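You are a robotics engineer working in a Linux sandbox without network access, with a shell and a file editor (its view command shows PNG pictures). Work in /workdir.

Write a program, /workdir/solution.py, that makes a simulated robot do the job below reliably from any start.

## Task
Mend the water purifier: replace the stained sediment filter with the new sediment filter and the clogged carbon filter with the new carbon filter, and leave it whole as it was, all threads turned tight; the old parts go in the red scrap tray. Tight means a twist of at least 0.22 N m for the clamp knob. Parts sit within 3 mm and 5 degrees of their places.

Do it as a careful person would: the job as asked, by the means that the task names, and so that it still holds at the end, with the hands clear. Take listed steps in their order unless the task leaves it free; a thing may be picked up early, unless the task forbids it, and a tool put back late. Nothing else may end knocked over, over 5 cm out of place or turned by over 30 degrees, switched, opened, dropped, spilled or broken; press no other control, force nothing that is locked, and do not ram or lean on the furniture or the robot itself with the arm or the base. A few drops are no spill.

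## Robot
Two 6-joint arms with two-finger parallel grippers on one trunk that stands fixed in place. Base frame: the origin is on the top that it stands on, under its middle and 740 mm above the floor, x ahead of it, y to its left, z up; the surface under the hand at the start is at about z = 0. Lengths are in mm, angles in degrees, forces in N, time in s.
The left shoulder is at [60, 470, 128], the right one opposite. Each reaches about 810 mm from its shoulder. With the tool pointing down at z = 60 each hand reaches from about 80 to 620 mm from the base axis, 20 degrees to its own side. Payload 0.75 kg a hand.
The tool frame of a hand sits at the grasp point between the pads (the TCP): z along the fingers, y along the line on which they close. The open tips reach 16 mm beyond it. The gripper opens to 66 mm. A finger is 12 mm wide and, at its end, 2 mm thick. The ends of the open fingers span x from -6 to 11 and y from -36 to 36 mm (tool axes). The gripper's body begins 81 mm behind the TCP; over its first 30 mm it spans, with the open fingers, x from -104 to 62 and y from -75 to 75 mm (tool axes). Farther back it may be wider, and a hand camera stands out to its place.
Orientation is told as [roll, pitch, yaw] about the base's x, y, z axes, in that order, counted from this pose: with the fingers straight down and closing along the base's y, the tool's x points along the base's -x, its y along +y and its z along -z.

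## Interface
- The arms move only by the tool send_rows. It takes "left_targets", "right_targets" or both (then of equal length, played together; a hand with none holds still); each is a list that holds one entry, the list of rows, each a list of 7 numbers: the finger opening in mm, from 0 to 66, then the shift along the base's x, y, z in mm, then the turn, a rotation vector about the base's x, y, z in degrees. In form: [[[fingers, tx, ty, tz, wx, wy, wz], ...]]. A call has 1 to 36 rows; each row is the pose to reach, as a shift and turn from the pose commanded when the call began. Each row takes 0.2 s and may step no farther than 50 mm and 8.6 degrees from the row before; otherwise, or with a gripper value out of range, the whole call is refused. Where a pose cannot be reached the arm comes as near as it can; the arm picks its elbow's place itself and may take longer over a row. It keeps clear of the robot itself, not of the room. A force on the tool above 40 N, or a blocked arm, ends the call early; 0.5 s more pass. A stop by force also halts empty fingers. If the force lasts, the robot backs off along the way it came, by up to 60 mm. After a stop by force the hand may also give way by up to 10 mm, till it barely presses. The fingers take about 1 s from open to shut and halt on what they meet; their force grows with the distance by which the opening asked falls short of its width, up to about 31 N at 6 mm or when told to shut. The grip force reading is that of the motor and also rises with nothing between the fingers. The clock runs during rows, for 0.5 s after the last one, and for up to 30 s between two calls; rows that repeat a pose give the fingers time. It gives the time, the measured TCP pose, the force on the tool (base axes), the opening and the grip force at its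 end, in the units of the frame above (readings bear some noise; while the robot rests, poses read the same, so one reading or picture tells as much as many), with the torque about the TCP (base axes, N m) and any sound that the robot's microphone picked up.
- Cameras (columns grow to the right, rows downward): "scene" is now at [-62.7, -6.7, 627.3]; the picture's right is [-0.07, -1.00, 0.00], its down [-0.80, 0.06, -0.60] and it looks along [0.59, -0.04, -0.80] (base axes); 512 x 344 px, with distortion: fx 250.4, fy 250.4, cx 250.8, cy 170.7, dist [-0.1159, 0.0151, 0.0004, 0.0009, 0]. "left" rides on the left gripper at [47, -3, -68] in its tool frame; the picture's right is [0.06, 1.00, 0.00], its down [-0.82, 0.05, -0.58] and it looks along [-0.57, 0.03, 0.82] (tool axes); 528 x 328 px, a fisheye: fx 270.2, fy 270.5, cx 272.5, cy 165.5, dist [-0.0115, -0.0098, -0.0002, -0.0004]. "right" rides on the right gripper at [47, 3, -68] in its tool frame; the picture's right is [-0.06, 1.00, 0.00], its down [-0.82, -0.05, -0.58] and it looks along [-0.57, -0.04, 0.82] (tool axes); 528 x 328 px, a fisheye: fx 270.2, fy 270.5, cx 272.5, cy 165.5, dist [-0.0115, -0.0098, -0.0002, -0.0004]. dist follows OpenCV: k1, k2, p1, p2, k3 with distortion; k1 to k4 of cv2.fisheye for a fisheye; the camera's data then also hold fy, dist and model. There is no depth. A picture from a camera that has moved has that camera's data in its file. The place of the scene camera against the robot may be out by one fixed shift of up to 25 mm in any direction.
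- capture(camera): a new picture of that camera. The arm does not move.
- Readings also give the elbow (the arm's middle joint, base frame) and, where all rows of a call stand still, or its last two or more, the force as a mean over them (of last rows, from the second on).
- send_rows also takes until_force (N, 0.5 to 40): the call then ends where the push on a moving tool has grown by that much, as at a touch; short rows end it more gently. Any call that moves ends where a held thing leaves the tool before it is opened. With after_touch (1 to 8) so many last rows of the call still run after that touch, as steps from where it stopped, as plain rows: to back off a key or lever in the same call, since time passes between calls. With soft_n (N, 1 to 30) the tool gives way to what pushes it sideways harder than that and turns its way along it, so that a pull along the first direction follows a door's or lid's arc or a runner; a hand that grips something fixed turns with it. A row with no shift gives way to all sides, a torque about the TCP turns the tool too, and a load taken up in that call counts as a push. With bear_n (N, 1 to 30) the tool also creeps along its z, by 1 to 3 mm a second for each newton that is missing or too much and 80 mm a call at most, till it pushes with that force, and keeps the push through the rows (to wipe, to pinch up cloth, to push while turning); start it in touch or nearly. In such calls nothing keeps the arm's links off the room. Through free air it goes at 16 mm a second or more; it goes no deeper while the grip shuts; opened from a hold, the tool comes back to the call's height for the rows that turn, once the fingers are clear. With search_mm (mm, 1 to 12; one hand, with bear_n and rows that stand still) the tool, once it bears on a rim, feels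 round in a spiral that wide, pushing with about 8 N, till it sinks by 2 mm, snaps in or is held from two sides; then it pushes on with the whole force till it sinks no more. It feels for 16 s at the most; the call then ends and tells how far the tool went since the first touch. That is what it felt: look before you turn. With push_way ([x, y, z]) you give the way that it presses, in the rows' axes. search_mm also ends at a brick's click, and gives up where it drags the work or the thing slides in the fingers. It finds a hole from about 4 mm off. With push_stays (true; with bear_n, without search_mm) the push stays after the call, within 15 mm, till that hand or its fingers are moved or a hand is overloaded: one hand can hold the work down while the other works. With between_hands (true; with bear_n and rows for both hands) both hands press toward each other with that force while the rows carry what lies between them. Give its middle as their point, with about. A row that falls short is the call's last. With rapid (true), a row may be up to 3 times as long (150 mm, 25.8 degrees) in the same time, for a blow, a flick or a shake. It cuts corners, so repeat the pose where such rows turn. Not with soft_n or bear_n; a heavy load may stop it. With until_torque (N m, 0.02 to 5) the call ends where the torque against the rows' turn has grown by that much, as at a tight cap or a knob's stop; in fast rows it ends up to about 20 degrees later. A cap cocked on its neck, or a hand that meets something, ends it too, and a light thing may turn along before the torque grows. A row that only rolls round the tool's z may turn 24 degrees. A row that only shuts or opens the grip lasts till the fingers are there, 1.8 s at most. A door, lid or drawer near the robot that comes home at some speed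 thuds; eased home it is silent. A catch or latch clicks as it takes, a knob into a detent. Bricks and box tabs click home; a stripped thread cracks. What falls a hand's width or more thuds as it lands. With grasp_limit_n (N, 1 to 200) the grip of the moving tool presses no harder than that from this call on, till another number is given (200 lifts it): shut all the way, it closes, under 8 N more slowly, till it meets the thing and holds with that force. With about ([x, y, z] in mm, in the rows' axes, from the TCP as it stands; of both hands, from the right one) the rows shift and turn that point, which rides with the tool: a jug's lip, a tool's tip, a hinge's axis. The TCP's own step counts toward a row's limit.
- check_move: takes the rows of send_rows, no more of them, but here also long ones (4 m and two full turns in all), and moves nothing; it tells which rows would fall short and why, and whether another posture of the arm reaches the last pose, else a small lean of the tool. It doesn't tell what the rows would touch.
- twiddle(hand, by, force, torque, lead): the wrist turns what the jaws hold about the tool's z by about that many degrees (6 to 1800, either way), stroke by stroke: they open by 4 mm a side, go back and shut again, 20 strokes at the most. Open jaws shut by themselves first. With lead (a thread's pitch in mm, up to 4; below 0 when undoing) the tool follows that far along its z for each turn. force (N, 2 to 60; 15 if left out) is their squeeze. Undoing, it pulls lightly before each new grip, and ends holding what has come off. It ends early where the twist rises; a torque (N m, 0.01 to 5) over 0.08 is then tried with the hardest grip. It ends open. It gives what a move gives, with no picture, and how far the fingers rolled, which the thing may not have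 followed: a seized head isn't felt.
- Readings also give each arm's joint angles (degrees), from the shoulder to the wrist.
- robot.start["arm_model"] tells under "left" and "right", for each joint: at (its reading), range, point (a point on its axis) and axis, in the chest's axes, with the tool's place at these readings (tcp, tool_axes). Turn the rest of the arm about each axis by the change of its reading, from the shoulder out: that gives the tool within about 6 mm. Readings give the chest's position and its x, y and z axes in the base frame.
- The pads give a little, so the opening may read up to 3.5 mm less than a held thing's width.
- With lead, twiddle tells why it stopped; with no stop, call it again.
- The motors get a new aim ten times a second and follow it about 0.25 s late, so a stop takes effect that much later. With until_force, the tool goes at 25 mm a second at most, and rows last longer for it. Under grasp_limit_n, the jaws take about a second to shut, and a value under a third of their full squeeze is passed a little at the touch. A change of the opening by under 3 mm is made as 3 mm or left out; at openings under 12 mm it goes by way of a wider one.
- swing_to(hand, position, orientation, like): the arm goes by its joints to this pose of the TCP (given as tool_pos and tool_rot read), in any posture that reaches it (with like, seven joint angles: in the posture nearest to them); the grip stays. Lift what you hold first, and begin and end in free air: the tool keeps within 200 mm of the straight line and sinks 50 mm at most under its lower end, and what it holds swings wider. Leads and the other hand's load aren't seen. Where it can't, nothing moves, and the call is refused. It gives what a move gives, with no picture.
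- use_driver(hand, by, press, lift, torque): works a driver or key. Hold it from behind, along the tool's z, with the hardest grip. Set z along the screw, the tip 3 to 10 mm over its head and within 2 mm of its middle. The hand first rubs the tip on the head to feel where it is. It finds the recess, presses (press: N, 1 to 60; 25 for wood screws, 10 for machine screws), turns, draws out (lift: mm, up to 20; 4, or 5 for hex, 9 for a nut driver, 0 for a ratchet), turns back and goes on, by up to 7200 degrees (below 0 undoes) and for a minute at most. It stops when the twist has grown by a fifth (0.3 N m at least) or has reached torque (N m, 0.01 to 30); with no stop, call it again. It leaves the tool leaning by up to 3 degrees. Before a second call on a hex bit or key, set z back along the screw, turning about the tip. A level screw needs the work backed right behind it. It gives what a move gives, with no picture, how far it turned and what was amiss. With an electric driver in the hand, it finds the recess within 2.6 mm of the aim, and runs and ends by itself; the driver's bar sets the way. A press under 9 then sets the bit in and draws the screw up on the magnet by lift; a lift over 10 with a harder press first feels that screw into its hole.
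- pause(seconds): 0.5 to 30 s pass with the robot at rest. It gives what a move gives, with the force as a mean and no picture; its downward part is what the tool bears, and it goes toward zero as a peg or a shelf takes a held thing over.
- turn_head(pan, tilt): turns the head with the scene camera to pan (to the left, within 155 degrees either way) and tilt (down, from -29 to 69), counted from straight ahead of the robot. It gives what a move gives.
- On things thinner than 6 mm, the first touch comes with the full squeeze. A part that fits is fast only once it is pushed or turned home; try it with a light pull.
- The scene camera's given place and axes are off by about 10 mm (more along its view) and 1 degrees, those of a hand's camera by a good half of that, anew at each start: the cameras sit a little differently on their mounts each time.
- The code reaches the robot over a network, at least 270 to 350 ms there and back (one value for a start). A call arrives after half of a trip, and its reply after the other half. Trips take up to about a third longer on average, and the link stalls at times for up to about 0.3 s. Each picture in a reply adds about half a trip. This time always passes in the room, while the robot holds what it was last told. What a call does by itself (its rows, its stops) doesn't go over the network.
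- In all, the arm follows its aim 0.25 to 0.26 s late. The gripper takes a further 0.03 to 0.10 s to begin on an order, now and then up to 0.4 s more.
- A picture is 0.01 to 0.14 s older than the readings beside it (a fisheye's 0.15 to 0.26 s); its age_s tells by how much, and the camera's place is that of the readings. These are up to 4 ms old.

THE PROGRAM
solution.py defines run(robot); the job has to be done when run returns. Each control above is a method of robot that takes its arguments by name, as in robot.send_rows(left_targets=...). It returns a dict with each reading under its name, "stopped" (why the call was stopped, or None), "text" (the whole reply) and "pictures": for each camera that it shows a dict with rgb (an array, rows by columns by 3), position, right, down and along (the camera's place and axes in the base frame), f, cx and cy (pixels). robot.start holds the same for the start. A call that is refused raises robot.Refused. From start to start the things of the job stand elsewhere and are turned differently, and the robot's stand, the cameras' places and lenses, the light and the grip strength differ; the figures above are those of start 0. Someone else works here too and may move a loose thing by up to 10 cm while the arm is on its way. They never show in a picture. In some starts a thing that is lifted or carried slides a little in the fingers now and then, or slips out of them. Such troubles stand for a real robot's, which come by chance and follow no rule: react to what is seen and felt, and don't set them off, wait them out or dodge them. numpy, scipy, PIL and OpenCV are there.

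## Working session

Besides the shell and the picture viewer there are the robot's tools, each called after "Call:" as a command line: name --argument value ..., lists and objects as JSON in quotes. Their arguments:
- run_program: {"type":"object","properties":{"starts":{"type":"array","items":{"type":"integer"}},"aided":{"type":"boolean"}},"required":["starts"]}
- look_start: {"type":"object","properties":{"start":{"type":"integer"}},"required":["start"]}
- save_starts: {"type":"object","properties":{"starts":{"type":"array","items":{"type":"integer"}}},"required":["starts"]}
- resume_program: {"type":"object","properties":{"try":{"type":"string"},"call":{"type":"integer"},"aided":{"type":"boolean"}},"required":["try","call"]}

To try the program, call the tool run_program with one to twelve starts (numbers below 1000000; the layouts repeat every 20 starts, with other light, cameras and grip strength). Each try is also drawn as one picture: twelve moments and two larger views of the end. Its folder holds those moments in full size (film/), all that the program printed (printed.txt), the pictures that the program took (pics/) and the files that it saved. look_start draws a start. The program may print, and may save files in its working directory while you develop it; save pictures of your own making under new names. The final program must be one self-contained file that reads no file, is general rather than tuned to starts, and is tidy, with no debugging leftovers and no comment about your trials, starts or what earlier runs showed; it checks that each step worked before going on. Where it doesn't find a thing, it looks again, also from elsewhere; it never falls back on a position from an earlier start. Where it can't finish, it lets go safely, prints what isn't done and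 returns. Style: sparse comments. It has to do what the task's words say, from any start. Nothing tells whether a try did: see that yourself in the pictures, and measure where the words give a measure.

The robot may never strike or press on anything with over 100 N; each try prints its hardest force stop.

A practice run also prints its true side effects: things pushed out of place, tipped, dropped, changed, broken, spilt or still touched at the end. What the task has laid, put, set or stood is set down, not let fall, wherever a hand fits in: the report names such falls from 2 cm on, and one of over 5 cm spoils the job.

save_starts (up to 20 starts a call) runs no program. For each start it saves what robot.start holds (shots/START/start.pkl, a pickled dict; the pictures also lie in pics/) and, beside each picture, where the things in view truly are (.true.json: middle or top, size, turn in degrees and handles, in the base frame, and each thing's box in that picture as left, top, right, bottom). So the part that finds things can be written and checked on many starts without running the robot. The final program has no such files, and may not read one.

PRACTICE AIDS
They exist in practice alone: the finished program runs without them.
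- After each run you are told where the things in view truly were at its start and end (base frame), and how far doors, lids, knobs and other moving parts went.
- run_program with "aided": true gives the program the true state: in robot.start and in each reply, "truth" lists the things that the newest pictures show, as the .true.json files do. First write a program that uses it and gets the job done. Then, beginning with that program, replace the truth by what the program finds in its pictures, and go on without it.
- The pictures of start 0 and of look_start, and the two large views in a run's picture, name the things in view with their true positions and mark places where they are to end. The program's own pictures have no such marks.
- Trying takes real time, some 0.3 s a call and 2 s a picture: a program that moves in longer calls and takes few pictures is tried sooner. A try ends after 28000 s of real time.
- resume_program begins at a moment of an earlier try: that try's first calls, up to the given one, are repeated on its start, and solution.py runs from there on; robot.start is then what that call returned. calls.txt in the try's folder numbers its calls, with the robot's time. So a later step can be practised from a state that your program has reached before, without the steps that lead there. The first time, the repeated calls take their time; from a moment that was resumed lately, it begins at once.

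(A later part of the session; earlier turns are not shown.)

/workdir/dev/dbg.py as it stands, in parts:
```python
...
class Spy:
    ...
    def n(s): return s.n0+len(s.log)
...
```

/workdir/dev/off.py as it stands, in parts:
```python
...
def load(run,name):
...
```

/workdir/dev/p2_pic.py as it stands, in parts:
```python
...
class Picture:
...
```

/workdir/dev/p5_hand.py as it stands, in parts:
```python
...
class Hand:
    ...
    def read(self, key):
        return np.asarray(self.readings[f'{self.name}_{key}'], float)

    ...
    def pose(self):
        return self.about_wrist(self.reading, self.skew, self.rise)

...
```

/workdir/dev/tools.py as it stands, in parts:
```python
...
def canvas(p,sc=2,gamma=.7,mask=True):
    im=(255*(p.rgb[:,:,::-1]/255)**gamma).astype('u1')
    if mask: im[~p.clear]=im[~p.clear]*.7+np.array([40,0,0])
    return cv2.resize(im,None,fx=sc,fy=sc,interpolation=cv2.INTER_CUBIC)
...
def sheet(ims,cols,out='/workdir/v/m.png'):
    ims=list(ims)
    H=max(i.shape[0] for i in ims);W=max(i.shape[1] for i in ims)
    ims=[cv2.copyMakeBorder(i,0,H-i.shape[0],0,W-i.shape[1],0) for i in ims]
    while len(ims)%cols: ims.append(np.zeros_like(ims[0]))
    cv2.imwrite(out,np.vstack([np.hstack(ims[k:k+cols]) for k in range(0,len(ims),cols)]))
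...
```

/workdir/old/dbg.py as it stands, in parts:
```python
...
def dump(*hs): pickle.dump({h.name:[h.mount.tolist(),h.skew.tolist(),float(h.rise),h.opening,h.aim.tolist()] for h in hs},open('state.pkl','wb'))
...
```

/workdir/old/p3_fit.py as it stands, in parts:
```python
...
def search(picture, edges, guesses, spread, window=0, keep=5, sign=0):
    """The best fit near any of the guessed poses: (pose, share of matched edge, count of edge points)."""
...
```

```bash
cd /workdir && cat dev/p7_steps.py dev/dbg.py dev/f1.py
```

```text
# ---------------------------------------------------------------- the job

class Job(Table):
    def __init__(self, robot):
        super().__init__(robot)
        self.cover = Thing('cover', COVER, 68, 34, 62)
        self.knob = Thing('clamp knob', KNOB, 9, 34)
        self.head = Thing('filter head', HEAD, 22, 40, 66)
        self.old = {'sediment': Thing('stained sediment filter', filter_model('brown'), 78, 44, 32),
                    'carbon': Thing('clogged carbon filter', filter_model('grey'), 78, 44, 32)}
        self.new = {'sediment': Thing('new sediment filter', filter_model('white'), 78, 44, 32),
                    'carbon': Thing('new carbon filter', filter_model('blue'), 78, 44, 32)}
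        self.scrap = Thing('scrap tray', tray_model('red', 30))
        self.spares = Thing('spares tray', tray_model('purple', 13))
        self.seats = {self.head: pose(HEAD_SEAT), self.knob: pose(KNOB_SEAT), self.cover: pose(COVER_SEAT)}
        self.purifier.parts = dict(self.seats)
        self.seats.update({filters[kind]: pose(SOCKETS[kind]) for filters in (self.old, self.new) for kind in filters})
        self.standing += [self.scrap, self.spares, *self.new.values()]
        self.surveyed = self.oriented = self.tight = False

    def survey(self):
        """Find everything. What a hand's camera shows of the purifier corrects the scene camera's place."""
        purifier = self.purifier
        self.clear()
        for hand in self.hands.values():
            hand.calibrate()
        self.find(purifier, 480)
        self.near, self.far = sorted(self.hands.values(), key=lambda hand: norm(purifier.pose[:3, 3] - SHOULDER[hand.name]))
        self.sight(self.near, purifier)
        self.clear()
        seen = self.spot(self.scene(), copy.copy(purifier), 70, 40)
        if seen is None or norm((purifier.pose - seen)[:3, 3] + self.scene_shift) > 55:
            raise Trouble('the cameras disagree about the purifier')
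        self.scene_shift += (purifier.pose - seen)[:3, 3]
        for thing in (self.scrap, self.spares):
            self.find(thing, 480)
        for thing in self.new.values():
            thing.pose = shifted(self.spares.pose, Z * 4)
            self.find(thing)
        self.head.pose = self.free_places(self.head, [self.near])[0][0]
        self.reserved, self.surveyed = [self.head], True

    def remove_cover(self):
        self.put_aside(self.far, self.cover)

    def at_knob(self, hand, spin):
        """The tool pose round the knob, finger tips just over the head, with the wrist rolled by spin."""
        point = apply(self.purifier.pose, (KNOB_SEAT + self.purifier.parts[self.knob][:3, 3]) / 2 + Z * self.knob.contact)
        yaw = bearing(hand.name, point)
        return pose(point, pointing(yaw, hand.tilt_for(point, yaw))) @ pose(-Z * PAD[2], rot(Z * spin))

    def knob_height(self, hand):
        """Measure the knob's lift off its seat, against the head."""
        picture, seat = hand.picture(), self.purifier.parts[self.knob]
        if not any(hand.look(self.purifier, *search, picture) for search in ((6, 4, 2), (18, 8, 12))):
            raise Trouble('the clamp knob cannot be made out')
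        camera = hand.mount @ inv(hand.pose)
        guesses = [camera @ self.purifier.pose @ seat @ pose(Z * dz) for dz in (0, -2.5, 2.5)]
        T = max((refine(picture, KNOB.edges, G, G, [1, 1, 5, 0.1, 0.1, 0.01]) for G in guesses), key=lambda fit: fit[1])[0]
        return (inv(camera @ self.purifier.pose) @ T)[2, 3] - KNOB_SEAT[2]

    def take_knob(self, hand, spin):
        """Roll the open hand to spin and shut it on the knob. Gives the knob's lift off its seat."""
        hand.roll(hand.pose, spin - hand.spin)
        for _ in range(6):
            height = self.knob_height(hand)
            if (np.abs(difference(self.at_knob(hand, spin), hand.pose)[:3]) > [1.8, 1.8, 4.8]).any():
                hand.settle(self.at_knob(hand, spin), 1.1, 3, step=6)
                continue
            hand.grip(0)
            if abs(hand.width - self.knob.width) < 3:
                return height
            hand.grip(52)
            hand.go(shifted(hand.pose, Z * 4))
        raise Trouble('the fingers do not close on the clamp knob')

    def reach_knob(self, hand):
        self.sight(hand, self.purifier)
        point = apply(self.pose_of(self.knob), Z * self.knob.contact)
        yaw = bearing(hand.name, point)
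        self.close_in(hand, self.knob, inv(self.pose_of(self.knob)) @ holding(point, yaw, hand.tilt_for(point, yaw)))

    def unscrew(self):
        hand, parts = self.near, self.purifier.parts
        self.reach_knob(hand)
        for _ in range(14):
            expected = parts[self.knob][2, 3] - KNOB_SEAT[2]
            height = (self.take_knob(hand, SWEEP / 2) + expected) / 2 + PITCH * SWEEP / 360
            hand.roll(hand.pose, -SWEEP, PITCH * SWEEP / 360)
            parts[self.knob] = pose(KNOB_SEAT + Z * min(height, THREAD))
            print('height', height)
            if height > THREAD - 0.5 and self.comes_off(hand):
                hand.roll(hand.pose, SWEEP / 2)
                self.park(hand)
                return
            hand.grip(52)
        raise Trouble('the clamp knob does not come off')

    def comes_off(self, hand):
        """Pull lightly at the knob, and lift it off if it follows."""
        start, grasp = hand.pose, inv(hand.pose) @ self.pose_of(self.knob)
        seat = self.purifier.parts.pop(self.knob)
        hand.held, hand.grasp = self.knob, grasp
        hand.send([start] * 11, bear_n=2, push_way=[0, 0, 1])
        picture = hand.picture()
        hand.inspect(picture)
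        hand.look(self.purifier, 8, 14, 4, picture)
        gap = (hand.pose @ hand.grasp)[2, 3] - KNOB_SEAT[2]
        print('gap', gap, 'rose', hand.pose[2, 3] - start[2, 3])
        if gap > THREAD + 4:
            self.lift(hand, max(34 - gap, 1))
            return True
        hand.go(start, 3)
        hand.held, self.purifier.parts[self.knob] = None, seat
        return False

    def remove_head(self):
        hand = self.near
        self.reserved = []
        self.pick(hand, self.head, self.free_places(self.head, [hand])[0][0])
        self.purifier.own = STRIPPED_BODY
        self.park(hand)

    def orient(self):
        """Tell by the filters' colours which way round the open purifier stands."""
        hand, purifier = self.near, self.purifier
        purifier.own, purifier.parts = OPEN_BODY, {old: self.seats[old] for old in self.old.values()}
        hand.recall(purifier)
        hand.travel(hand.viewpoint(apply(purifier.pose, Z * 126), 200), self.headroom(hand))
        picture, camera = hand.picture(), hand.mount @ inv(hand.pose)
        turns = [pose(R=rot(Z * yaw)) for yaw in (0, 90, 180, 270)]
        fits = [locate(picture, purifier.model, camera, purifier.pose @ turn, 20, 8, 5, 4) for turn in turns]
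        print([np.round(fit[1:], 2).tolist() for fit in fits])
        turn = turns[np.argmax([share + tint for _, share, tint in fits])]
        purifier.pose, purifier.views = purifier.pose @ turn, {}
        for part in (self.head, self.cover):
            self.seats[part] = inv(turn) @ self.seats[part]
        if not hand.look(purifier, 20, 8, 5, picture):
            raise Trouble('the open purifier cannot be made out')
        self.oriented = True

    def scrap_place(self, hand):
        """A corner of the scrap tray: the farthest one, or the one opposite what is already in it."""
        corners = [self.scrap.pose @ pose((x, y, 4)) for x in (-28, 28) for y in (-28, 28)]
        shunned = [self.pose_of(part)[:3, 3] for part in self.scrap.parts] or [SHOULDER[hand.name]]
        return max(corners, key=lambda corner: min(norm(corner[:3, 3] - at) for at in shunned))

    def discard(self, old):
        hand = self.best_hand(old, self.scrap.pose @ pose(Z * 4))
        self.fetch(hand, old, self.scrap_place(hand))
        hand.recall(self.scrap)
        for _ in range(3):
            place = self.scrap.pose @ pose(Z * 59)
            place = shifted(place, -(rot(Z * bearing(hand.name, place[:3, 3])) @ X) * 65)
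            self.carry(hand, place @ self.facing(hand, place) @ inv(hand.grasp))
            if hand.look(self.scrap, 55, 0, 8):
                place = self.scrap_place(hand)
                self.set_down(hand, place @ self.facing(hand, place))
                self.standing.remove(old)
                self.scrap.parts[old] = inv(self.scrap.pose) @ old.pose
                return
            self.find(self.scrap)
        raise Trouble('the scrap tray cannot be made out')

    def toward(self, hand, seat):
        """A function that gives the tool pose which holds the load some way off its seat."""
        hand.recall(self.purifier)
        turn = self.facing(hand, self.purifier.pose @ seat)
        return lambda by: self.purifier.pose @ shifted(seat, by) @ turn @ inv(hand.grasp)

    def line_up(self, hand, at, height):
        """Hold the load at a height over its seat, measuring both."""
        for _ in range(4):
            hand.settle(at(Z * height), 0.8, 2, step=12)
            picture = hand.picture()
            hand.inspect(picture)
            if not hand.look(self.purifier, 8, 5, 3, picture):
                raise Trouble('the purifier cannot be made out')
            if norm((at(Z * height) - hand.pose)[:2, 3]) < 1.2:
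                break

    def insert(self, new):
        purifier, seat = self.purifier, self.seats[new]
        hand = self.best_hand(new, purifier.pose @ seat)
        self.fetch(hand, new, purifier.pose @ seat)
        at = self.toward(hand, seat)
        self.carry(hand, at(seat[:3, 3] * [0.8, 0.8, 0] + Z * 34))
        if not hand.look(purifier, 25, 10, 6):
            raise Trouble('the purifier is not where it was seen')
        for _ in range(3):
            self.line_up(hand, at, 24)
            if self.sink(hand, purifier.pose @ seat, 12):
                self.release(hand)
                purifier.parts[new] = seat
                hand.look(purifier)
                return
        raise Trouble(f'the {new.name} does not go into its socket')

    def behold(self):
        """Measure the purifier by the scene camera. Gives the camera's direction and the purifier's pose in its frame."""
        self.clear()
        self.face(heading(self.purifier.pose[:2, 3] + [60, 0]), 55)
        picture = self.scene()
        seen = self.spot(picture, copy.copy(self.purifier), 40, 15)
        if seen is None:
            raise Trouble('the purifier is not where it was seen')
        return self.gaze, inv(picture.pose) @ seen

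    def trace(self, view, part, guess, spread, hand=None):
        """Fit the head or the cover to the scene camera's picture. The poses are in the purifier's frame."""
        gaze, camera = view
        self.face(*gaze)
        picture = self.scene()
        if hand:
            hide_hull(picture, apply(camera @ guess @ inv(hand.grasp), jaws(hand.width)))
        guess, edges = camera @ guess, (COVER_OUTLINE if part is self.cover else part.own).edges
        fits = [refine(picture, edges, T, guess, spread, (4, 3, 2, 2)) for _, T in slide(picture, edges, guess, 14, 4)]
        T, share, _ = max(fits, key=lambda fit: fit[1])
        if share < 0.45:
            raise Trouble(f'the {part.name} cannot be made out over the purifier')
        return inv(camera) @ T

    def guide(self, hand, view):
        """Place the purifier under a load that hides it from the hand's camera."""
        guess = inv(self.purifier.pose) @ hand.pose @ hand.grasp
        seen = self.trace(view, hand.held, guess, [12, 12, 0.8 if hand.held is self.cover else 0.1, 0.01, 0.01, 4], hand)
        hand.adopt(self.purifier, hand.grasp @ inv(seen))
        return guess, seen

    def work_in(self, hand, at, rim):
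        """Lower the load past the rim of its seat, circling and twisting a little so that it finds the way in."""
        heights = np.interp(range(36), [0, 11], [(hand.pose - at(Z * 0))[2, 3], rim - 10])
        sizes = np.sin(np.interp(range(36), [6, 35], [0, np.pi]))
        path = [at(Z * height + rot(Z * 40 * i) @ X * 4.5 * size) @ hand.grasp @ pose(R=rot(Z * 3 * size * np.sin(1.1 * i))) @ inv(hand.grasp)
                for i, (height, size) in enumerate(zip(heights, sizes))]
        hand.send(hand.shaken(path, np.interp(range(36), [29, 34], [0.7, 0])))

    def fit(self, hand, part, heights, rim):
        """Bring the head or the cover down onto the purifier, guided by the scene camera."""
        purifier, seat = self.purifier, self.seats[part]
        view = self.behold()
        self.fetch(hand, part, shifted(purifier.pose @ seat, Z * 52))
        hand.inspect()
        at = self.toward(hand, seat)
        self.carry(hand, at(Z * 68))
        for _ in range(4):
            hand.inspect()
            self.guide(hand, view)
            for height in heights:
                for _ in range(3):
                    hand.settle(at(Z * height), 0.8, 2, step=8)
                    self.guide(hand, view)
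                    off = difference(at(Z * height) @ hand.grasp, hand.pose @ hand.grasp)
                    if norm(off[:2]) < 1.8 and norm(off[3:]) < 1.5:
                        break
            self.work_in(hand, at, rim)
            if self.sink(hand, purifier.pose @ seat, rim) if part is self.head else self.bear(hand, purifier.pose @ seat, 5) < 2.8:
                self.release(hand)
                self.clear()
                play = 0.3 if part is self.head else 8
                off = difference(seat, self.trace(view, part, seat, [play, play, 4, 3, 3, 4]))
                print('off', off)
                if (np.abs(off) > [3.5, 3.5, 4, 2.5, 2.5, 4]).any():
                    raise Trouble(f'the {part.name} sits askew')
                purifier.parts[part] = seat
                return
            hand.go(at(Z * 60), 7)
        raise Trouble(f'the {part.name} does not go on')

    def fit_head(self):
        self.fit(self.near, self.head, [52], 40)
        self.purifier.own, self.purifier.parts = CLOSED_BODY, {self.head: self.purifier.parts[self.head]}

    def fit_cover(self):
        self.fit(self.far, self.cover, [52, 20], 7)

    def fit_knob(self):
        hand, purifier, seat = self.near, self.purifier, pose(KNOB_SEAT + Z * THREAD)
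        self.fetch(hand, self.knob, purifier.pose @ seat)
        hand.inspect()
        at = self.toward(hand, seat)
        self.carry(hand, at(Z * 30))
        if not hand.look(purifier, 25, 10, 6):
            raise Trouble('the purifier is not where it was seen')
        self.line_up(hand, at, 15)
        if not self.sink(hand, purifier.pose @ seat, 6.5):
            raise Trouble('the clamp knob does not go onto its rod')
        hand.held, purifier.parts[self.knob] = None, seat
        hand.grip(52)

    def tighten(self):
        """Screw the knob down, then turn it on in small steps until its twist is well past tight."""
        hand, parts = self.near, self.purifier.parts
        if norm((hand.pose - self.at_knob(hand, 0))[:3, 3]) > 15:
            self.reach_knob(hand)
        twist = lambda: -hand.read('torque') @ hand.pose[:3, 2]
        running = [0.1]
        for _ in range(14):
            height = (self.take_knob(hand, -SWEEP / 2) + parts[self.knob][2, 3] - KNOB_SEAT[2]) / 2
            stopped = hand.roll(hand.pose, SWEEP, rate=20 if height > 2 else 12, bear_n=2, push_way=[0, 0, -1], until_torque=0.15)['stopped']
            height -= PITCH * (SWEEP / 2 + hand.spin) / 360
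            parts[self.knob] = pose(KNOB_SEAT + Z * max(height, 0))
            print('height %.1f twist %.2f' % (height, twist()))
            if not stopped:
                running.append(twist())
            while stopped and height < 2 and hand.spin < SWEEP / 2:
                print('twist', twist(), hand.spin)
                if twist() > np.median(running) + TWIST:
                    self.tight = True
                    break
                hand.roll(hand.pose, 7)
            hand.grip(52)
            if self.tight:
                self.lift(hand, 40)
                hand.roll(hand.pose, -hand.spin)
                return
        raise Trouble('the clamp knob does not get tight')

    def steps(self):
        """The steps in their order: what each achieves, whether that is so now, and how it is done."""
        fitted = lambda part: part in self.purifier.parts
        aside = lambda part: part in self.standing
        yield 'find the parts', lambda: self.surveyed, self.survey
        yield 'take the cover off', lambda: aside(self.cover), self.remove_cover
        yield 'unscrew the clamp knob', lambda: aside(self.knob), self.unscrew
        yield 'take the filter head off', lambda: aside(self.head), self.remove_head
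        yield 'find the old filters', lambda: self.oriented, self.orient
        for old, new in zip(self.old.values(), self.new.values()):
            yield f'scrap the {old.name}', lambda old=old: old in self.scrap.parts, functools.partial(self.discard, old)
            yield f'fit the {new.name}', functools.partial(fitted, new), functools.partial(self.insert, new)
        yield 'put the filter head back', lambda: fitted(self.head), self.fit_head
        yield 'put the clamp knob back', lambda: fitted(self.knob), self.fit_knob
        yield 'tighten the clamp knob', lambda: self.tight, self.tighten
        yield 'put the cover back', lambda: fitted(self.cover), self.fit_cover
# ---- practice scaffolding
import pickle,base64,sys,io,time
np.set_printoptions(precision=1,suppress=True,linewidth=200)
FITS=[]
class Spy:
    def __init__(s,r,n0=0):
        s.r=r; s.start=r.start; s.Refused=r.Refused; s.log=[]; s.n0=n0; s.truth={t['name']:t for t in r.start.get('truth',[])}; s.last=dict(r.start)
    def __getattr__(s,n):
        if n.startswith('__'): raise AttributeError(n)
        f=getattr(s.r,n)
        def g(**k):
            drop=n=='send_rows' and dropping(k)
            o=f(**k); s.last.update(o)
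            if drop:
                s.log.append((n,k,o)); k={drop:[[[0.]*7]*3]}; o=f(**k); s.last.update(o)
            if n=='capture': s.truth={t['name']:t for t in o.get('truth',[])}
            s.log.append((n,k,o))
            if o.get('stopped'): print('      STOP',s.n,o['stopped'][:110])
            for w in ('thud','click','crack'):
                if w in o.get('text',''): print('      SOUND',s.n,[l for l in o['text'].split('\n') if w in l])
            return o
        return g
    @property
    def n(s): return s.n0+len(s.log)
    def tr(s,*names):
        return ' '.join(f"{n.split()[0][:4]}{n.split()[1][:4]}{[int(v) for v in t['centre']]}y{t.get('yaw') or 0:.0f}t{t.get('tilt')}" for n,t in s.truth.items() if any(k in n for k in names) and 'centre' in t)
SPY=None; DROPS={}; JOB=[]
def dropping(k):
    key=next(x for x in k if 'targets' in x); h=JOB[0].hands[key.split('_')[0]]
    if not h.held or not DROPS.get(h.held.name) or len(k)>1: return
    rows=np.array(k[key][0]); run=np.cumsum(norm(np.diff(rows[:,1:4],axis=0,prepend=0),axis=1)); D=DROPS[h.held.name]
    if run[-1]<D[0]: D[0]-=run[-1]; return
    i=int(np.argmax(run>=D.pop(0))); rows=np.vstack([rows,[rows[-1]]*3])[:min(i+3,36)]; rows[i:,0]=66; k[key]=[rows.tolist()]; print('   DROP',h.held.name); return key
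def show(h,tag=''):
    T=h.pose
    print('   ',tag,'#%d t%.0f'%(SPY.n,h.readings['time_s']),h.name,T[:3,3],'z',T[:3,2]*57.3,'q6',h.read('joint angles')[6],'F',h.read('contact_force'),'Tz %.2f'%h.read('torque')[2],'w',h.width)
_locate=locate
LAST=[0,0]
def locate(picture,model,camera,guess,*a):
    t=time.time(); o=_locate(picture,model,camera,guess,*a); LAST[:]=o[1],o[2],time.time()-t
    FITS.append((SPY.n,picture.rgb.astype('u1'),np.packbits(picture.clear),{k:getattr(picture,k) for k in('focal','centre','dist','fisheye','pose','size')},[(type(x).__name__,vars(x)) for x in model.shapes],model.spots,model.period,camera,guess,a,o))
    return o
_look=Hand.look
def look(h,thing,*a,**k):
    G=thing.pose; ok=_look(h,thing,*a,**k); W=thing.pose
    key={'purifier':['cover','head','knob'] if len(thing.parts)>2 else ['head','knob','water']}.get(thing.name,[thing.name])
    print(f"      look #{SPY.n} {h.name[0]} {thing.name} {'ok' if ok else 'FAIL'} q{LAST[0]:.2f} c{LAST[1]:.2f} {LAST[2]:.1f}s",W[:2,3],'y%.1f'%yaw_of(W),'d',W[:2,3]-G[:2,3],'skew',rotvec(h.skew)[:2],'rise %.1f'%h.rise,SPY.tr(*key))
    return ok
Hand.look=look
_inspect=Hand.inspect
def inspect(h,*a,**k):
    ok=_inspect(h,*a,**k); W=h.pose@h.grasp
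    print(f"      inspect #{SPY.n} {h.held.name} {'ok' if ok else 'FAIL'}",h.grasp[:3,3],'axis',h.grasp[:2,2]*57.3,'at',W[:3,3],'y%.1f'%yaw_of(W),SPY.tr(h.held.name))
    return ok
Hand.inspect=inspect
_spot=Table.spot
def spot(j,p,thing,*a,**k):
    o=_spot(j,p,thing,*a,**k); print(f"      spot #{SPY.n} {thing.name} {'FAIL' if o is None else 'ok'} q{LAST[0]:.2f} c{LAST[1]:.2f} {LAST[2]:.1f}s",thing.pose[:3,3],'y%.0f'%yaw_of(thing.pose),SPY.tr(thing.name)); return o
Table.spot=spot
_send=Hand.send
def send(h,*a,**k):
    try: return _send(h,*a,**k)
    except Slipped:
        W=h.pose@h.grasp; print('SLIP',SPY.n,h.held.name,'at',W[:3,3],'t=%.0f'%SPY.last['time_s'],(SPY.log[-1][2]['stopped'] or '')[:30],'of',len(a[0])); raise
Hand.send=send
def _traced(name):
    f=getattr(Job,name)
    def g(j,h,*a,**k):
        o=f(j,h,*a,**k); show(h,name+(' %.1f'%o if isinstance(o,float) else '')); return o
    setattr(Job,name,g)
for _n in ('close_in','seize','bear','release','lift','carry'): _traced(_n)
_guide=Job.guide
def guide(j,h,v):
    G,T=_guide(j,h,v);q=0; s=j.seats[h.held]; t={n.split()[-1]:v for n,v in SPY.truth.items()}; tr=''
    if 'purifier' in t and h.held.name.split()[-1] in t:
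        P=t['purifier']; L=t[h.held.name.split()[-1]]; c=np.array(P['centre'])-rot(Z*P['yaw'])@[28,0,0]
        tr=((rot(-Z*P['yaw'])@(np.array(L['centre'])-c))[:2],L['centre'][2]-s[2,3]-(39 if h.held is j.cover else 16.5),'y%.0f t%d'%(wrap(L['yaw']-P['yaw']),L['tilt']))
    print('      guide #%d q%.2f'%(SPY.n,q),'guess',(G-s)[:3,3],'seen',(T-s)[:3,3],'y%.1f'%wrap(yaw_of(T)-yaw_of(s)),'lean',T[:2,2]*57.3,'true',*tr)
Job.guide=guide
_choose=Table.choose
def choose(j,h,thing,goal):
    t=time.time(); c,H=_choose(j,h,thing,goal); T=j.pose_of(thing)@H
    print('      choose',h.name,thing.name,'cost %.0f spin %.0f lean %.0f %.1fs'%(c,spin_of(h.name,T),180-lean_of(T),time.time()-t)); return c,H
Table.choose=choose
class _P(pickle.Pickler):
    def persistent_id(s,o):
        if isinstance(o,Spy): return 'robot'
        if o is SPY.readings: return 'readings'
        if isinstance(o,type) and o.__name__ in ('Job','Hand','Thing','Model','Box','Cylinder'): return 'class '+o.__name__
        if isinstance(o,Model):
            for k,v in globals().items():
                if v is o: return 'class '+k
class _U(pickle.Unpickler):
    def persistent_load(s,i): return SPY if i=='robot' else SPY.readings if i=='readings' else globals()[i[6:]]
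def checkpoint(job,name):
    with open(f'ck_{name}_{SPY.n}.pkl','wb') as f: _P(f).dump(job)
    print(f'== {name} done at call {SPY.n}, t={SPY.last["time_s"]:.0f}')
def begin(robot):
    global SPY
    SPY=Spy(robot,globals().get('CALL0',0))
    if 'STATE' in globals():
        SPY.readings=dict(robot.start); JOB.append(_U(io.BytesIO(base64.b64decode(STATE))).load()); return JOB[0]
    job=Job(SPY); JOB.append(job); SPY.readings=job.hands['left'].readings; return job
def finish():
    pickle.dump([(n,k,{a:b for a,b in o.items() if a!='pictures' or KEEP or k.get('camera')=='scene'}) for n,k,o in SPY.log],open('log.pkl','wb')); pickle.dump(FITS,open('fits.pkl','wb'))
KEEP=False
def renew(job):
    job.head.own=HEAD; job.scrap.own=tray_model('red',30)
    for d,ts in ((job.old,('brown','grey')),(job.new,('white','blue'))):
        for t,c in zip(d.values(),ts): t.own=filter_model(c)
def run(robot):
    job=begin(robot)
    try:
        for i,(what,done,step) in enumerate(job.steps()):
            if i<globals().get('FIRST',0): continue
            for attempt in range(2):
                try: step(); break
                except Trouble as e:
                    print('TROUBLE',what,e); checkpoint(job,'trouble%d'%i)
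                    if isinstance(e,Slipped) or any(h.held for h in job.hands.values()) or attempt:
                        job.robot.pause(seconds=2); job.scene(); [h.picture() for h in job.hands.values()]; print(SPY.tr('')); return
                    for h in job.hands.values(): h.grip(66)
            checkpoint(job,'s%d'%i)
            if i in (0,1,2,3,9,12): job.clear(); job.scene(); print('SCENE',i,SPY.n,SPY.tr('cover','head','water'))
        job.clear()
        print('ALL DONE')
    finally: finish(); print('.'*2500)
```

```bash
cd /workdir && cat runs/03[0-9]_*/printed.txt | grep -a STOP | sed 's/STOP [0-9]* //' | sed 's/[0-9.]\+/N/g' | sort | uniq -c | sort -rn | head; cat dev/tools.py dev/off.py dev/ov.py dev/sub.py dev/pr.sh; ls runs | tail -30 | tr '\n' ' '
```

```text
      6       stopped in row N (right hand): the torque grew by the amount asked; the commanded pose is now the measured on
      3       stopped in row N (right hand): it sank and bears again, or is held from two sides; the commanded pose is now t
      3       stopped in row N (left hand): the torque grew by the amount asked; the commanded pose is now the measured one
      2       stopped in row N (left hand): the held thing left the tool; the commanded pose is now the measured one
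      2       stopped in row N (left hand): it sank and bears again, or is held from two sides; the commanded pose is now th
      1       stopped in row N (right hand): the held thing left the tool; the commanded pose is now the measured one
import glob,pickle,json,sys,time,os
for f in sorted(glob.glob('/workdir/dev/p[0-4]_*.py')): exec(open(f).read())
np.set_printoptions(precision=2,suppress=True,linewidth=200)
def toolpose(o,h): return pose(o[h+'_tool_pos'],Rotation.from_euler('xyz',o[h+'_tool_rot'],degrees=True).as_matrix()@DOWN)
def canvas(p,sc=2,gamma=.7,mask=True):
    im=(255*(p.rgb[:,:,::-1]/255)**gamma).astype('u1')
    if mask: im[~p.clear]=im[~p.clear]*.7+np.array([40,0,0])
    return cv2.resize(im,None,fx=sc,fy=sc,interpolation=cv2.INTER_CUBIC)
def draw(im,p,shapes,T,col=(0,255,0)):
    sc=im.shape[1]/p.size[0]
    P=(shapes if callable(shapes) else shapes.edges)(inv(T)[:3,3])[0]
    for u in p.project(apply(T,P)):
        if abs(u).max()<3000: cv2.circle(im,tuple(np.int32((u+.5)*sc)),1,col,-1)
    return im
def sheet(ims,cols,out='/workdir/v/m.png'):
    ims=list(ims)
    H=max(i.shape[0] for i in ims);W=max(i.shape[1] for i in ims)
    ims=[cv2.copyMakeBorder(i,0,H-i.shape[0],0,W-i.shape[1],0) for i in ims]
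    while len(ims)%cols: ims.append(np.zeros_like(ims[0]))
    cv2.imwrite(out,np.vstack([np.hstack(ims[k:k+cols]) for k in range(0,len(ims),cols)]))
def shots(run):
    last={}
    for nm,k,o in pickle.load(open(f'/workdir/runs/{run}/log.pkl','rb')):
        last.update({a:b for a,b in o.items() if a!='pictures'})
        if nm=='capture': yield k['camera'],o['pictures'][k['camera']],dict(last)
def mount(start,h):
    s=pickle.load(open(f'/workdir/shots/{start}/start.pkl','rb')); p=Picture(s['pictures'][h]); N=inv(p.pose)@toolpose(s,h)
    return find_fingers(p,N,66.)+(N,)
def tune(build,x0,views,steps=(2,1,.5,.25),spread=(15,15,15,5,5,5),fixed=()):
    """views: [picture,T]; coordinate search on model sizes"""
    x=dict(x0)
    def cost(x,upd=False):
        m=build(**x);s=0
        for v in views:
            T,q,n=refine(v[0],m.edges,v[1],v[1],spread,reaches=(4,2.5))
            s+=q
            if upd: v[1]=T
        return s/len(views)
    best=cost(x,True)
    for st in steps:
        for rep in range(2):
            ch=False
            for k in x:
                if k in fixed: continue
                for sg in (1,-1):
                    while True:
                        y={**x,k:x[k]+sg*st}; c=cost(y)
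                        if c>best+1e-4: x=y;best=max(c,cost(x,True));ch=True
                        else: break
            if not ch: break
        print(st,x,round(best,4))
    return x
def fits(run):
    """call number -> list of (picture, model, camera, guess, args, result)"""
    out={}
    for n,rgb,clear,at,shapes,spots,period,camera,guess,a,o in pickle.load(open(f'/workdir/runs/{run}/fits.pkl','rb')):
        p=Picture.__new__(Picture); p.__dict__.update(at); p.rgb=rgb.astype('f4'); p.smooth=cv2.GaussianBlur(p.rgb,(0,0),.8)
        p.clear=np.unpackbits(clear)[:rgb.shape[0]*rgb.shape[1]].reshape(rgb.shape[:2])>0
        S=[]
        for c,v in shapes:
            s=globals()[c].__new__(globals()[c]); s.__dict__.update(v); S.append(s)
        out.setdefault(n,[]).append((p,Model(S,spots,period),camera,guess,a,o))
    return out
# offline: load a checkpoint.  exec this, then job=load(run,name)
import glob,pickle,io,sys,time
for f in sorted(glob.glob('/workdir/dev/p[0-9]_*.py')): exec(open(f).read())
np.set_printoptions(precision=1,suppress=True,linewidth=200)
def load(run,name):
    f=sorted(glob.glob(f'/workdir/runs/{run}/ck_{name}_*.pkl'))[0]; n=int(f.split('_')[-1][:-4])
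    L=pickle.load(open(f'/workdir/runs/{run}/log.pkl','rb')); R={}
    import re; n0=re.search(r'CALL0=(\d+)',open(f'/workdir/runs/{run}/solution.py').read()); n0=int(n0[1]) if n0 else 0
    for _,_,o in L[:n-n0]: R.update(o)
    class U(pickle.Unpickler):
        def persistent_load(s,i): return None if i=='robot' else R if i=='readings' else globals()[i[6:]]
    return U(open(f,'rb')).load()
# ov.py cols scale run:call ...
exec(open('/workdir/dev/tools.py').read())
ims=[];C={}
for a in sys.argv[3:]:
    r,ns=a.split(':')
    F=C.setdefault(r,None) or fits(r); C[r]=F
    for n in ns.split(','):
        p,m,cam,g,args,o=F[int(n)][-1]
        im=draw(canvas(p,float(sys.argv[2]),.55),p,m,o[0]); cv2.putText(im,f'{r[4:]} #{n} q{o[1]:.2f} c{o[2]:.2f}',(5,15),0,.5,(0,255,255),1); ims.append(im)
sheet(ims,int(sys.argv[1]))
def sub(f,a,b,n=1):
    f='/workdir/dev/'+f; s=open(f).read(); assert s.count(a)>=1,(f,a); open(f,'w').write(s.replace(a,b,n))
def cut(f,a,b,new):
    """replace from the start of a up to (not including) b"""
    f='/workdir/dev/'+f; s=open(f).read(); i=s.index(a); j=s.index(b,i+1) if b else len(s); open(f,'w').write(s[:i]+new+s[j:])
#!/bin/bash
# pr.sh run [from] [to] : printed lines, shortened
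sed -n "/${2:-.}/,/${3:-ZZZZ}/p" /workdir/runs/$1/printed.txt | sed 's/watepuri\[[^]]*\]y[-0-9]*t[0-9]* //; s/^ *//; s/ filter//; s/: the force on the tool changed.*//; s/\[ */[/g; s/  */ /g' | grep -v "^\.\.\.\.\." | cut -c1-${W:-170}
033_start17 034_start17 035_start10 036_start20 036_start21 036_start22 036_start23 036_start24 036_start25 036_start30 036_start37 037_start0 037_start1 037_start11 037_start2 037_start4 037_start5 037_start6 037_start7 037_start8 037_start9 038_start11 039_start0 039_start1 039_start2 039_start4 039_start6 039_start7 039_start8 039_start9 
```

View /workdir/start0/pics/000_scene.png

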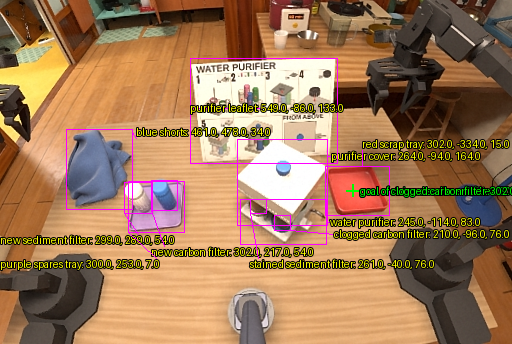

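```bash
cd /workdir && python3 - <<'E'
import json,glob
for s in range(20):
    seen={}
    for f in glob.glob(f'shots/{s}/pics/*.true.json'):
        d=json.load(open(f)); d=d if isinstance(d,list) else d.get('things',d)
        for t in d: seen[t['name']]=t
    o=[(n,[int(v) for v in t.get('centre',t.get('top',[]))],[int(v) for v in t.get('size',[])]) for n,t in seen.items() if not any(k in n for k in('filter','purifier','tray','knob'))]
    print(s,o,[ (n[:5],[int(v) for v in t['centre'][:2]]) for n,t in seen.items() if n in('water purifier','red scrap tray','purple spares tray')])
E
```

```text
0 [('scrap', [302, -334, 4], [142, 142]), ('blue shorts', [461, 478, 34], [])] [('water', [245, -114]), ('red s', [302, -334]), ('purpl', [300, 253])]
1 [('scrap', [324, -295, 4], [142, 142])] [('water', [259, -27]), ('red s', [324, -295]), ('purpl', [346, 303])]
2 [('scrap', [284, -423, 4], [142, 142]), ('blue shorts', [461, 428, 34], [])] [('water', [251, -89]), ('red s', [284, -423]), ('purpl', [330, 185])]
3 [('scrap', [364, -238, 4], [142, 142])] [('water', [336, 4]), ('purpl', [373, 291]), ('red s', [364, -238])]
4 [('scrap', [226, -266, 4], [142, 142]), ('blue shorts', [411, 528, 34], [])] [('water', [289, 56]), ('purpl', [283, 296]), ('red s', [226, -266])]
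5 [('scrap', [407, -240, 4], [142, 142])] [('water', [365, 1]), ('purpl', [363, 288]), ('red s', [407, -240])]
6 [('scrap', [330, -288, 4], [142, 142])] [('water', [252, -22]), ('red s', [330, -288]), ('purpl', [391, 291])]
7 [('scrap', [375, -345, 4], [142, 142]), ('blue shorts', [511, 478, 34], [])] [('water', [283, -64]), ('red s', [375, -345]), ('purpl', [379, 253])]
8 [('scrap', [462, -217, 4], [142, 142])] [('water', [231, -2]), ('purpl', [359, 292]), ('red s', [462, -217])]
9 [('scrap', [428, -292, 4], [142, 142])] [('water', [289, -34]), ('purpl', [360, 287]), ('red s', [428, -292])]
10 [('scrap', [373, -307, 4], [142, 142])] [('water', [203, -22]), ('purpl', [315, 252]), ('red s', [373, -307])]
11 [('scrap', [388, -345, 4], [142, 142]), ('blue shorts', [511, 528, 34], [])] [('water', [283, -79]), ('red s', [388, -345]), ('purpl', [386, 296])]
12 [('scrap', [370, -280, 4], [142, 142])] [('water', [221, -52]), ('red s', [370, -280]), ('purpl', [358, 285])]
13 [('scrap', [340, -267, 4], [142, 142])] [('water', [197, 10]), ('red s', [340, -267]), ('purpl', [386, 240])]
14 [('scrap', [324, -313, 4], [142, 142])] [('water', [304, -10]), ('red s', [324, -313]), ('purpl', [382, 302])]
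15 [('scrap', [382, -377, 4], [142, 142])] [('water', [329, 0]), ('purpl', [386, 243]), ('red s', [382, -377])]
16 [('scrap', [317, -307, 4], [142, 142])] [('water', [344, 50]), ('purpl', [340, 288]), ('red s', [317, -307])]
17 [('scrap', [348, -320, 4], [142, 142])] [('water', [301, -95]), ('red s', [348, -320]), ('purpl', [337, 248])]
18 [('scrap', [278, -268, 4], [142, 142])] [('water', [339, -10]), ('purpl', [320, 254]), ('red s', [278, -268])]
19 [('scrap', [340, -333, 4], [142, 142])] [('water', [333, -79]), ('red s', [340, -333]), ('purpl', [338, 298])]
```

```bash
cd /workdir && cat dev/e25.py dev/e27.py; ls runs/037_start1 runs/039_start0 | tr '\n' ' '
```

```text
KEEP=True
def record(job,hand,thing):
    W=hand.pose@hand.grasp; hand.held=None; hand.grip(66); job.robot.pause(seconds=2)
    thing.pose=W; job.clear(); job.face(np.clip(heading(W[:2,3]+[60,0]),-70,70),62); job.scene(); a=SPY.n
    t=SPY.truth.get(thing.name) or SPY.truth.get('purifier '+thing.name) or {}
    hand.travel(hand.viewpoint(W[:3,3]*[1,1,0]+Z*40,300),260); hand.picture()
    t=SPY.truth.get(thing.name) or SPY.truth.get('purifier '+thing.name) or t
    print('OUTCOME',thing.name,W[:3,3],{k:t.get(k) for k in('centre','yaw','tilt','foot_top_z')})
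    checkpoint(job,'drop%d'%a)
def run(robot):
    job=begin(robot); rng=np.random.default_rng(int(robot.start['pictures']['scene']['rgb'].sum()))
    try:
        job.survey()
        for th in (*job.new.values(),job.cover):
            d=rng.uniform(60,170) if th is job.cover else rng.uniform(30,150); DROPS[th.name]=[d]; print('DIST',d)
            hand=job.far if th is job.cover else job.best_hand(th,th.pose)
            try:
                if th is job.cover: job.remove_cover()
                else:
                    goal=shifted(job.purifier.pose,np.array([-70,80*hand.side,60]))
                    job.pick(hand,th,job.free_places(th,[hand])[0][0]); job.carry(hand,goal@job.facing(hand,goal)@inv(hand.grasp)); job.park(hand)
            except Slipped: record(job,hand,th)
            except Trouble as e: print('TROUBLE',e); hand.grip(66)
    finally: finish(); print('.'*2500)
KEEP=True
def record(job,hand,thing):
    W=hand.pose@hand.grasp; hand.held=None; hand.grip(66); job.robot.pause(seconds=2)
    thing.pose=W; job.clear(); job.face(np.clip(heading(W[:2,3]+[60,0]),-70,70),62); job.scene(); a=SPY.n
    t=SPY.truth.get(thing.name) or {}
    checkpoint(job,'drop%d'%a)
    hand.travel(hand.viewpoint(np.array(t.get('centre',W[:3,3]),float),240),230); hand.picture()
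    t=SPY.truth.get(thing.name) or t
    print('OUTCOME',thing.name,W[:3,3],{k:t.get(k) for k in('centre','yaw','tilt','foot_top_z')},'P',job.purifier.pose[:2,3])
    return t
def run(robot):
    job=begin(robot); rng=np.random.default_rng(int(robot.start['pictures']['scene']['rgb'].sum()))
    try:
        job.survey(); job.remove_cover()
        for th,step,lo,hi in ((job.knob,job.unscrew,5,130),(job.head,job.remove_head,50,160),(None,job.orient,0,0),*((o,functools.partial(job.discard,o),28,140) for o in job.old.values())):
            if th: d=rng.uniform(lo,hi); DROPS[th.name]=[d]; print('DIST',d)
            try: step()
            except Slipped:
                t=record(job,next(h for h in job.hands.values() if h.held),th)
                if th in (job.knob,job.head) and t.get('centre',[0,0,0])[2]>100 and (th is job.head or norm(np.array(t['centre'][:2])-job.purifier.pose[:2,3])<30): return
            except Trouble as e: print('TROUBLE',e); return
    finally: finish(); print('.'*2500)
runs/037_start1: calls.txt ck_drop31_34.pkl ck_drop57_60.pkl ck_drop78_81.pkl film film.png fits.pkl log.pkl pics printed.txt solution.py  runs/039_start0: calls.txt ck_drop108_108.pkl ck_drop126_126.pkl film film.png fits.pkl log.pkl pics printed.txt solution.py 
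```

```bash
cd /workdir && cp -r dev old/c3 && cat > dev/b1.py <<'E'
# collect the drop cases into one file
exec(open('/workdir/dev/off.py').read())
import os,re
cases=[]
for run in sorted(glob.glob('/workdir/runs/03[79]_*')):
    run=os.path.basename(run); L=pickle.load(open(f'/workdir/runs/{run}/log.pkl','rb'))
    outs=re.findall(r'OUTCOME (.*?) \[',open(f'/workdir/runs/{run}/printed.txt').read())
    cks=sorted(glob.glob(f'/workdir/runs/{run}/ck_drop*'),key=lambda f:int(re.search(r'drop(\d+)',f)[1]))
    for name,f in zip(outs,cks):
        a=int(re.search(r'drop(\d+)',f)[1]); job=load(run,'drop%d'%a)
        nm,k,o=L[a-1]; assert k['camera']=='scene'
        b=next(i for i in range(a,len(L)) if L[i][0]=='capture'); R={}
        for _,_,x in L[:b+1]: R.update({p:q for p,q in x.items() if p!='pictures'})
        tr={t['name']:t for t in o['truth']+L[b][2]['truth']}; t=tr.get(name) or tr.get('purifier '+name)
        cam=L[b][1]['camera']
        cases.append(dict(run=run,ck='drop%d'%a,name=name,scene=o['pictures']['scene'],cam=cam,hand=L[b][2]['pictures'][cam],R=R,truth=t))
        print(len(cases)-1,run,a,name,t and ([int(v) for v in t['centre']],t.get('tilt'),t.get('yaw')),job.purifier.pose[:2,3])
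pickle.dump(cases,open('/workdir/v/cases.pkl','wb'))
E
python3 dev/b1.py
```

```text
0 037_start1 31 new sediment filter ([329, 325, 54], 0, -94.0) [250.5 -11.2]
1 037_start1 57 new carbon filter ([336, 267, 54], 0, -82.0) [250.5 -11.2]
2 037_start1 78 cover ([367, 189, 39], 180, 0.0) [245.1 -12.5]
3 037_start11 32 new sediment filter ([379, 317, 26], 90, 97.0) [284.5 -49.5]
4 037_start11 55 new carbon filter ([285, 138, 22], 90, -25.0) [284.5 -49.5]
5 037_start11 77 cover ([76, 224, 39], 180, -178.0) [282.3 -54.2]
6 037_start2 32 new sediment filter ([274, 186, 54], 0, 14.0) [245.8 -81.4]
7 037_start2 53 new carbon filter ([339, 157, 54], 0, -55.0) [245.8 -81.4]
8 037_start2 77 cover ([103, 243, 39], 180, 62.0) [236.2 -69.3]
9 037_start4 31 new sediment filter ([142, 294, 22], 90, -94.0) [278.9  77. ]
10 037_start4 53 new carbon filter ([279, 260, 54], 0, -94.0) [278.9  77. ]
11 037_start4 78 cover ([177, -58, 75], 90, -93.0) [284.2  93.2]
12 037_start5 32 new sediment filter ([319, 299, 54], 0, -82.0) [371.9  19.7]
13 037_start5 53 new carbon filter ([348, 241, 54], 0, -87.0) [371.9  19.7]
14 037_start5 76 cover ([380, 18, 168], 4, -130.0) [383.   18.1]
15 037_start6 39 new sediment filter ([382, 329, 54], 0, -83.0) [275.8   4.4]
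16 037_start6 60 new carbon filter ([395, 258, 26], 90, -81.0) [275.8   4.4]
17 037_start6 80 cover ([265, 301, 41], 163, 109.0) [267.  -7.]
18 037_start7 34 new sediment filter ([369, 294, 54], 0, -87.0) [276.1 -47.8]
19 037_start7 56 new carbon filter ([219, 175, 22], 90, -87.0) [276.1 -47.8]
20 037_start7 79 cover ([194, 272, 41], 165, 84.0) [279.  -37.9]
21 037_start8 31 new sediment filter ([353, 305, 26], 90, -73.0) [206.2  16.7]
22 037_start8 55 new carbon filter ([345, 254, 54], 0, -71.0) [206.2  16.7]
23 037_start8 77 cover ([191, -297, 39], 180, 49.0) [208.1  21.8]
24 037_start9 32 new sediment filter ([336, 309, 54], 0, -87.0) [305.7 -16.1]
25 037_start9 64 new carbon filter ([313, 236, 54], 0, -87.0) [305.7 -16.1]
26 037_start9 87 cover ([453, -161, 41], 168, -164.0) [283.6   2.6]
27 039_start0 108 clamp knob ([244, -21, 145], 0, -161.0) [263.5 -92.6]
28 039_start0 126 filter head ([264, -94, 136], 0, -131.0) [261.2 -95.1]
29 039_start1 102 clamp knob ([211, -49, 145], 180, 28.0) [250.9  -8.3]
30 039_start1 122 filter head ([242, -5, 136], 0, -49.0) [250.1 -10.6]
31 039_start2 101 clamp knob ([219, -122, 151], 90, -3.0) [246.7 -78.8]
32 039_start2 120 filter head ([229, -72, 136], 0, -40.0) [243.2 -81.6]
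33 039_start4 101 clamp knob ([250, 26, 145], 0, -145.0) [280.6  75.4]
34 039_start4 120 filter head ([95, 116, 17], 178, -92.0) [275.8  78.7]
35 039_start4 147 stained sediment filter ([172, 223, 22], 90, 57.0) [280.5  74.2]
36 039_start4 174 clogged carbon filter ([158, -75, 22], 90, -43.0) [280.   87.4]
37 039_start6 96 clamp knob ([268, 1, 170], 0, 175.0) [279.2   1.3]
38 039_start7 102 clamp knob ([245, -79, 145], 180, 33.0) [274.5 -41.2]
39 039_start7 122 filter head ([75, -86, 18], 176, -69.0) [274.2 -50.6]
40 039_start7 149 stained sediment filter ([132, -72, 50], 82, 40.0) [273.9 -47.5]
41 039_start7 172 clogged carbon filter ([394, -212, 22], 90, 171.0) [274.4 -48.6]
42 039_start8 99 clamp knob ([205, 67, 145], 0, -94.0) [208.4  11.6]
43 039_start8 119 filter head ([80, 212, 17], 180, 116.0) [207.3  18.1]
44 039_start8 146 stained sediment filter ([85, 116, 22], 90, -71.0) [207.2  17.2]
45 039_start8 167 clogged carbon filter ([213, -37, 76], 0, -43.0) [208.9  18.5]
46 039_start9 105 clamp knob ([287, 24, 145], 0, -169.0) [303.4 -16.4]
47 039_start9 124 filter head ([162, 56, 17], 180, -119.0) [300.1 -12.1]
48 039_start9 152 stained sediment filter ([242, 166, 22], 90, -157.0) [302.6 -16.1]
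49 039_start9 177 clogged carbon filter ([251, -23, 76], 0, -117.0) [285.7   4.5]
```

```bash
cd /workdir && cat > dev/b2.py <<'E'
exec(open('/workdir/dev/tools.py').read())
C=pickle.load(open('/workdir/v/cases.pkl','rb'))
ims=[]
for i in map(int,sys.argv[2:]):
    c=C[i]; p=Picture(c[sys.argv[1]]); im=canvas(p,1,.8,False)
    cv2.putText(im,f"{i} {c['name']}",(5,15),0,.5,(0,255,255),1); ims.append(im)
sheet(ims,3)
E
python3 dev/b2.py scene 2 5 17 26 3 9 27 34 36 39 40 41
```

```text
(no output)
```

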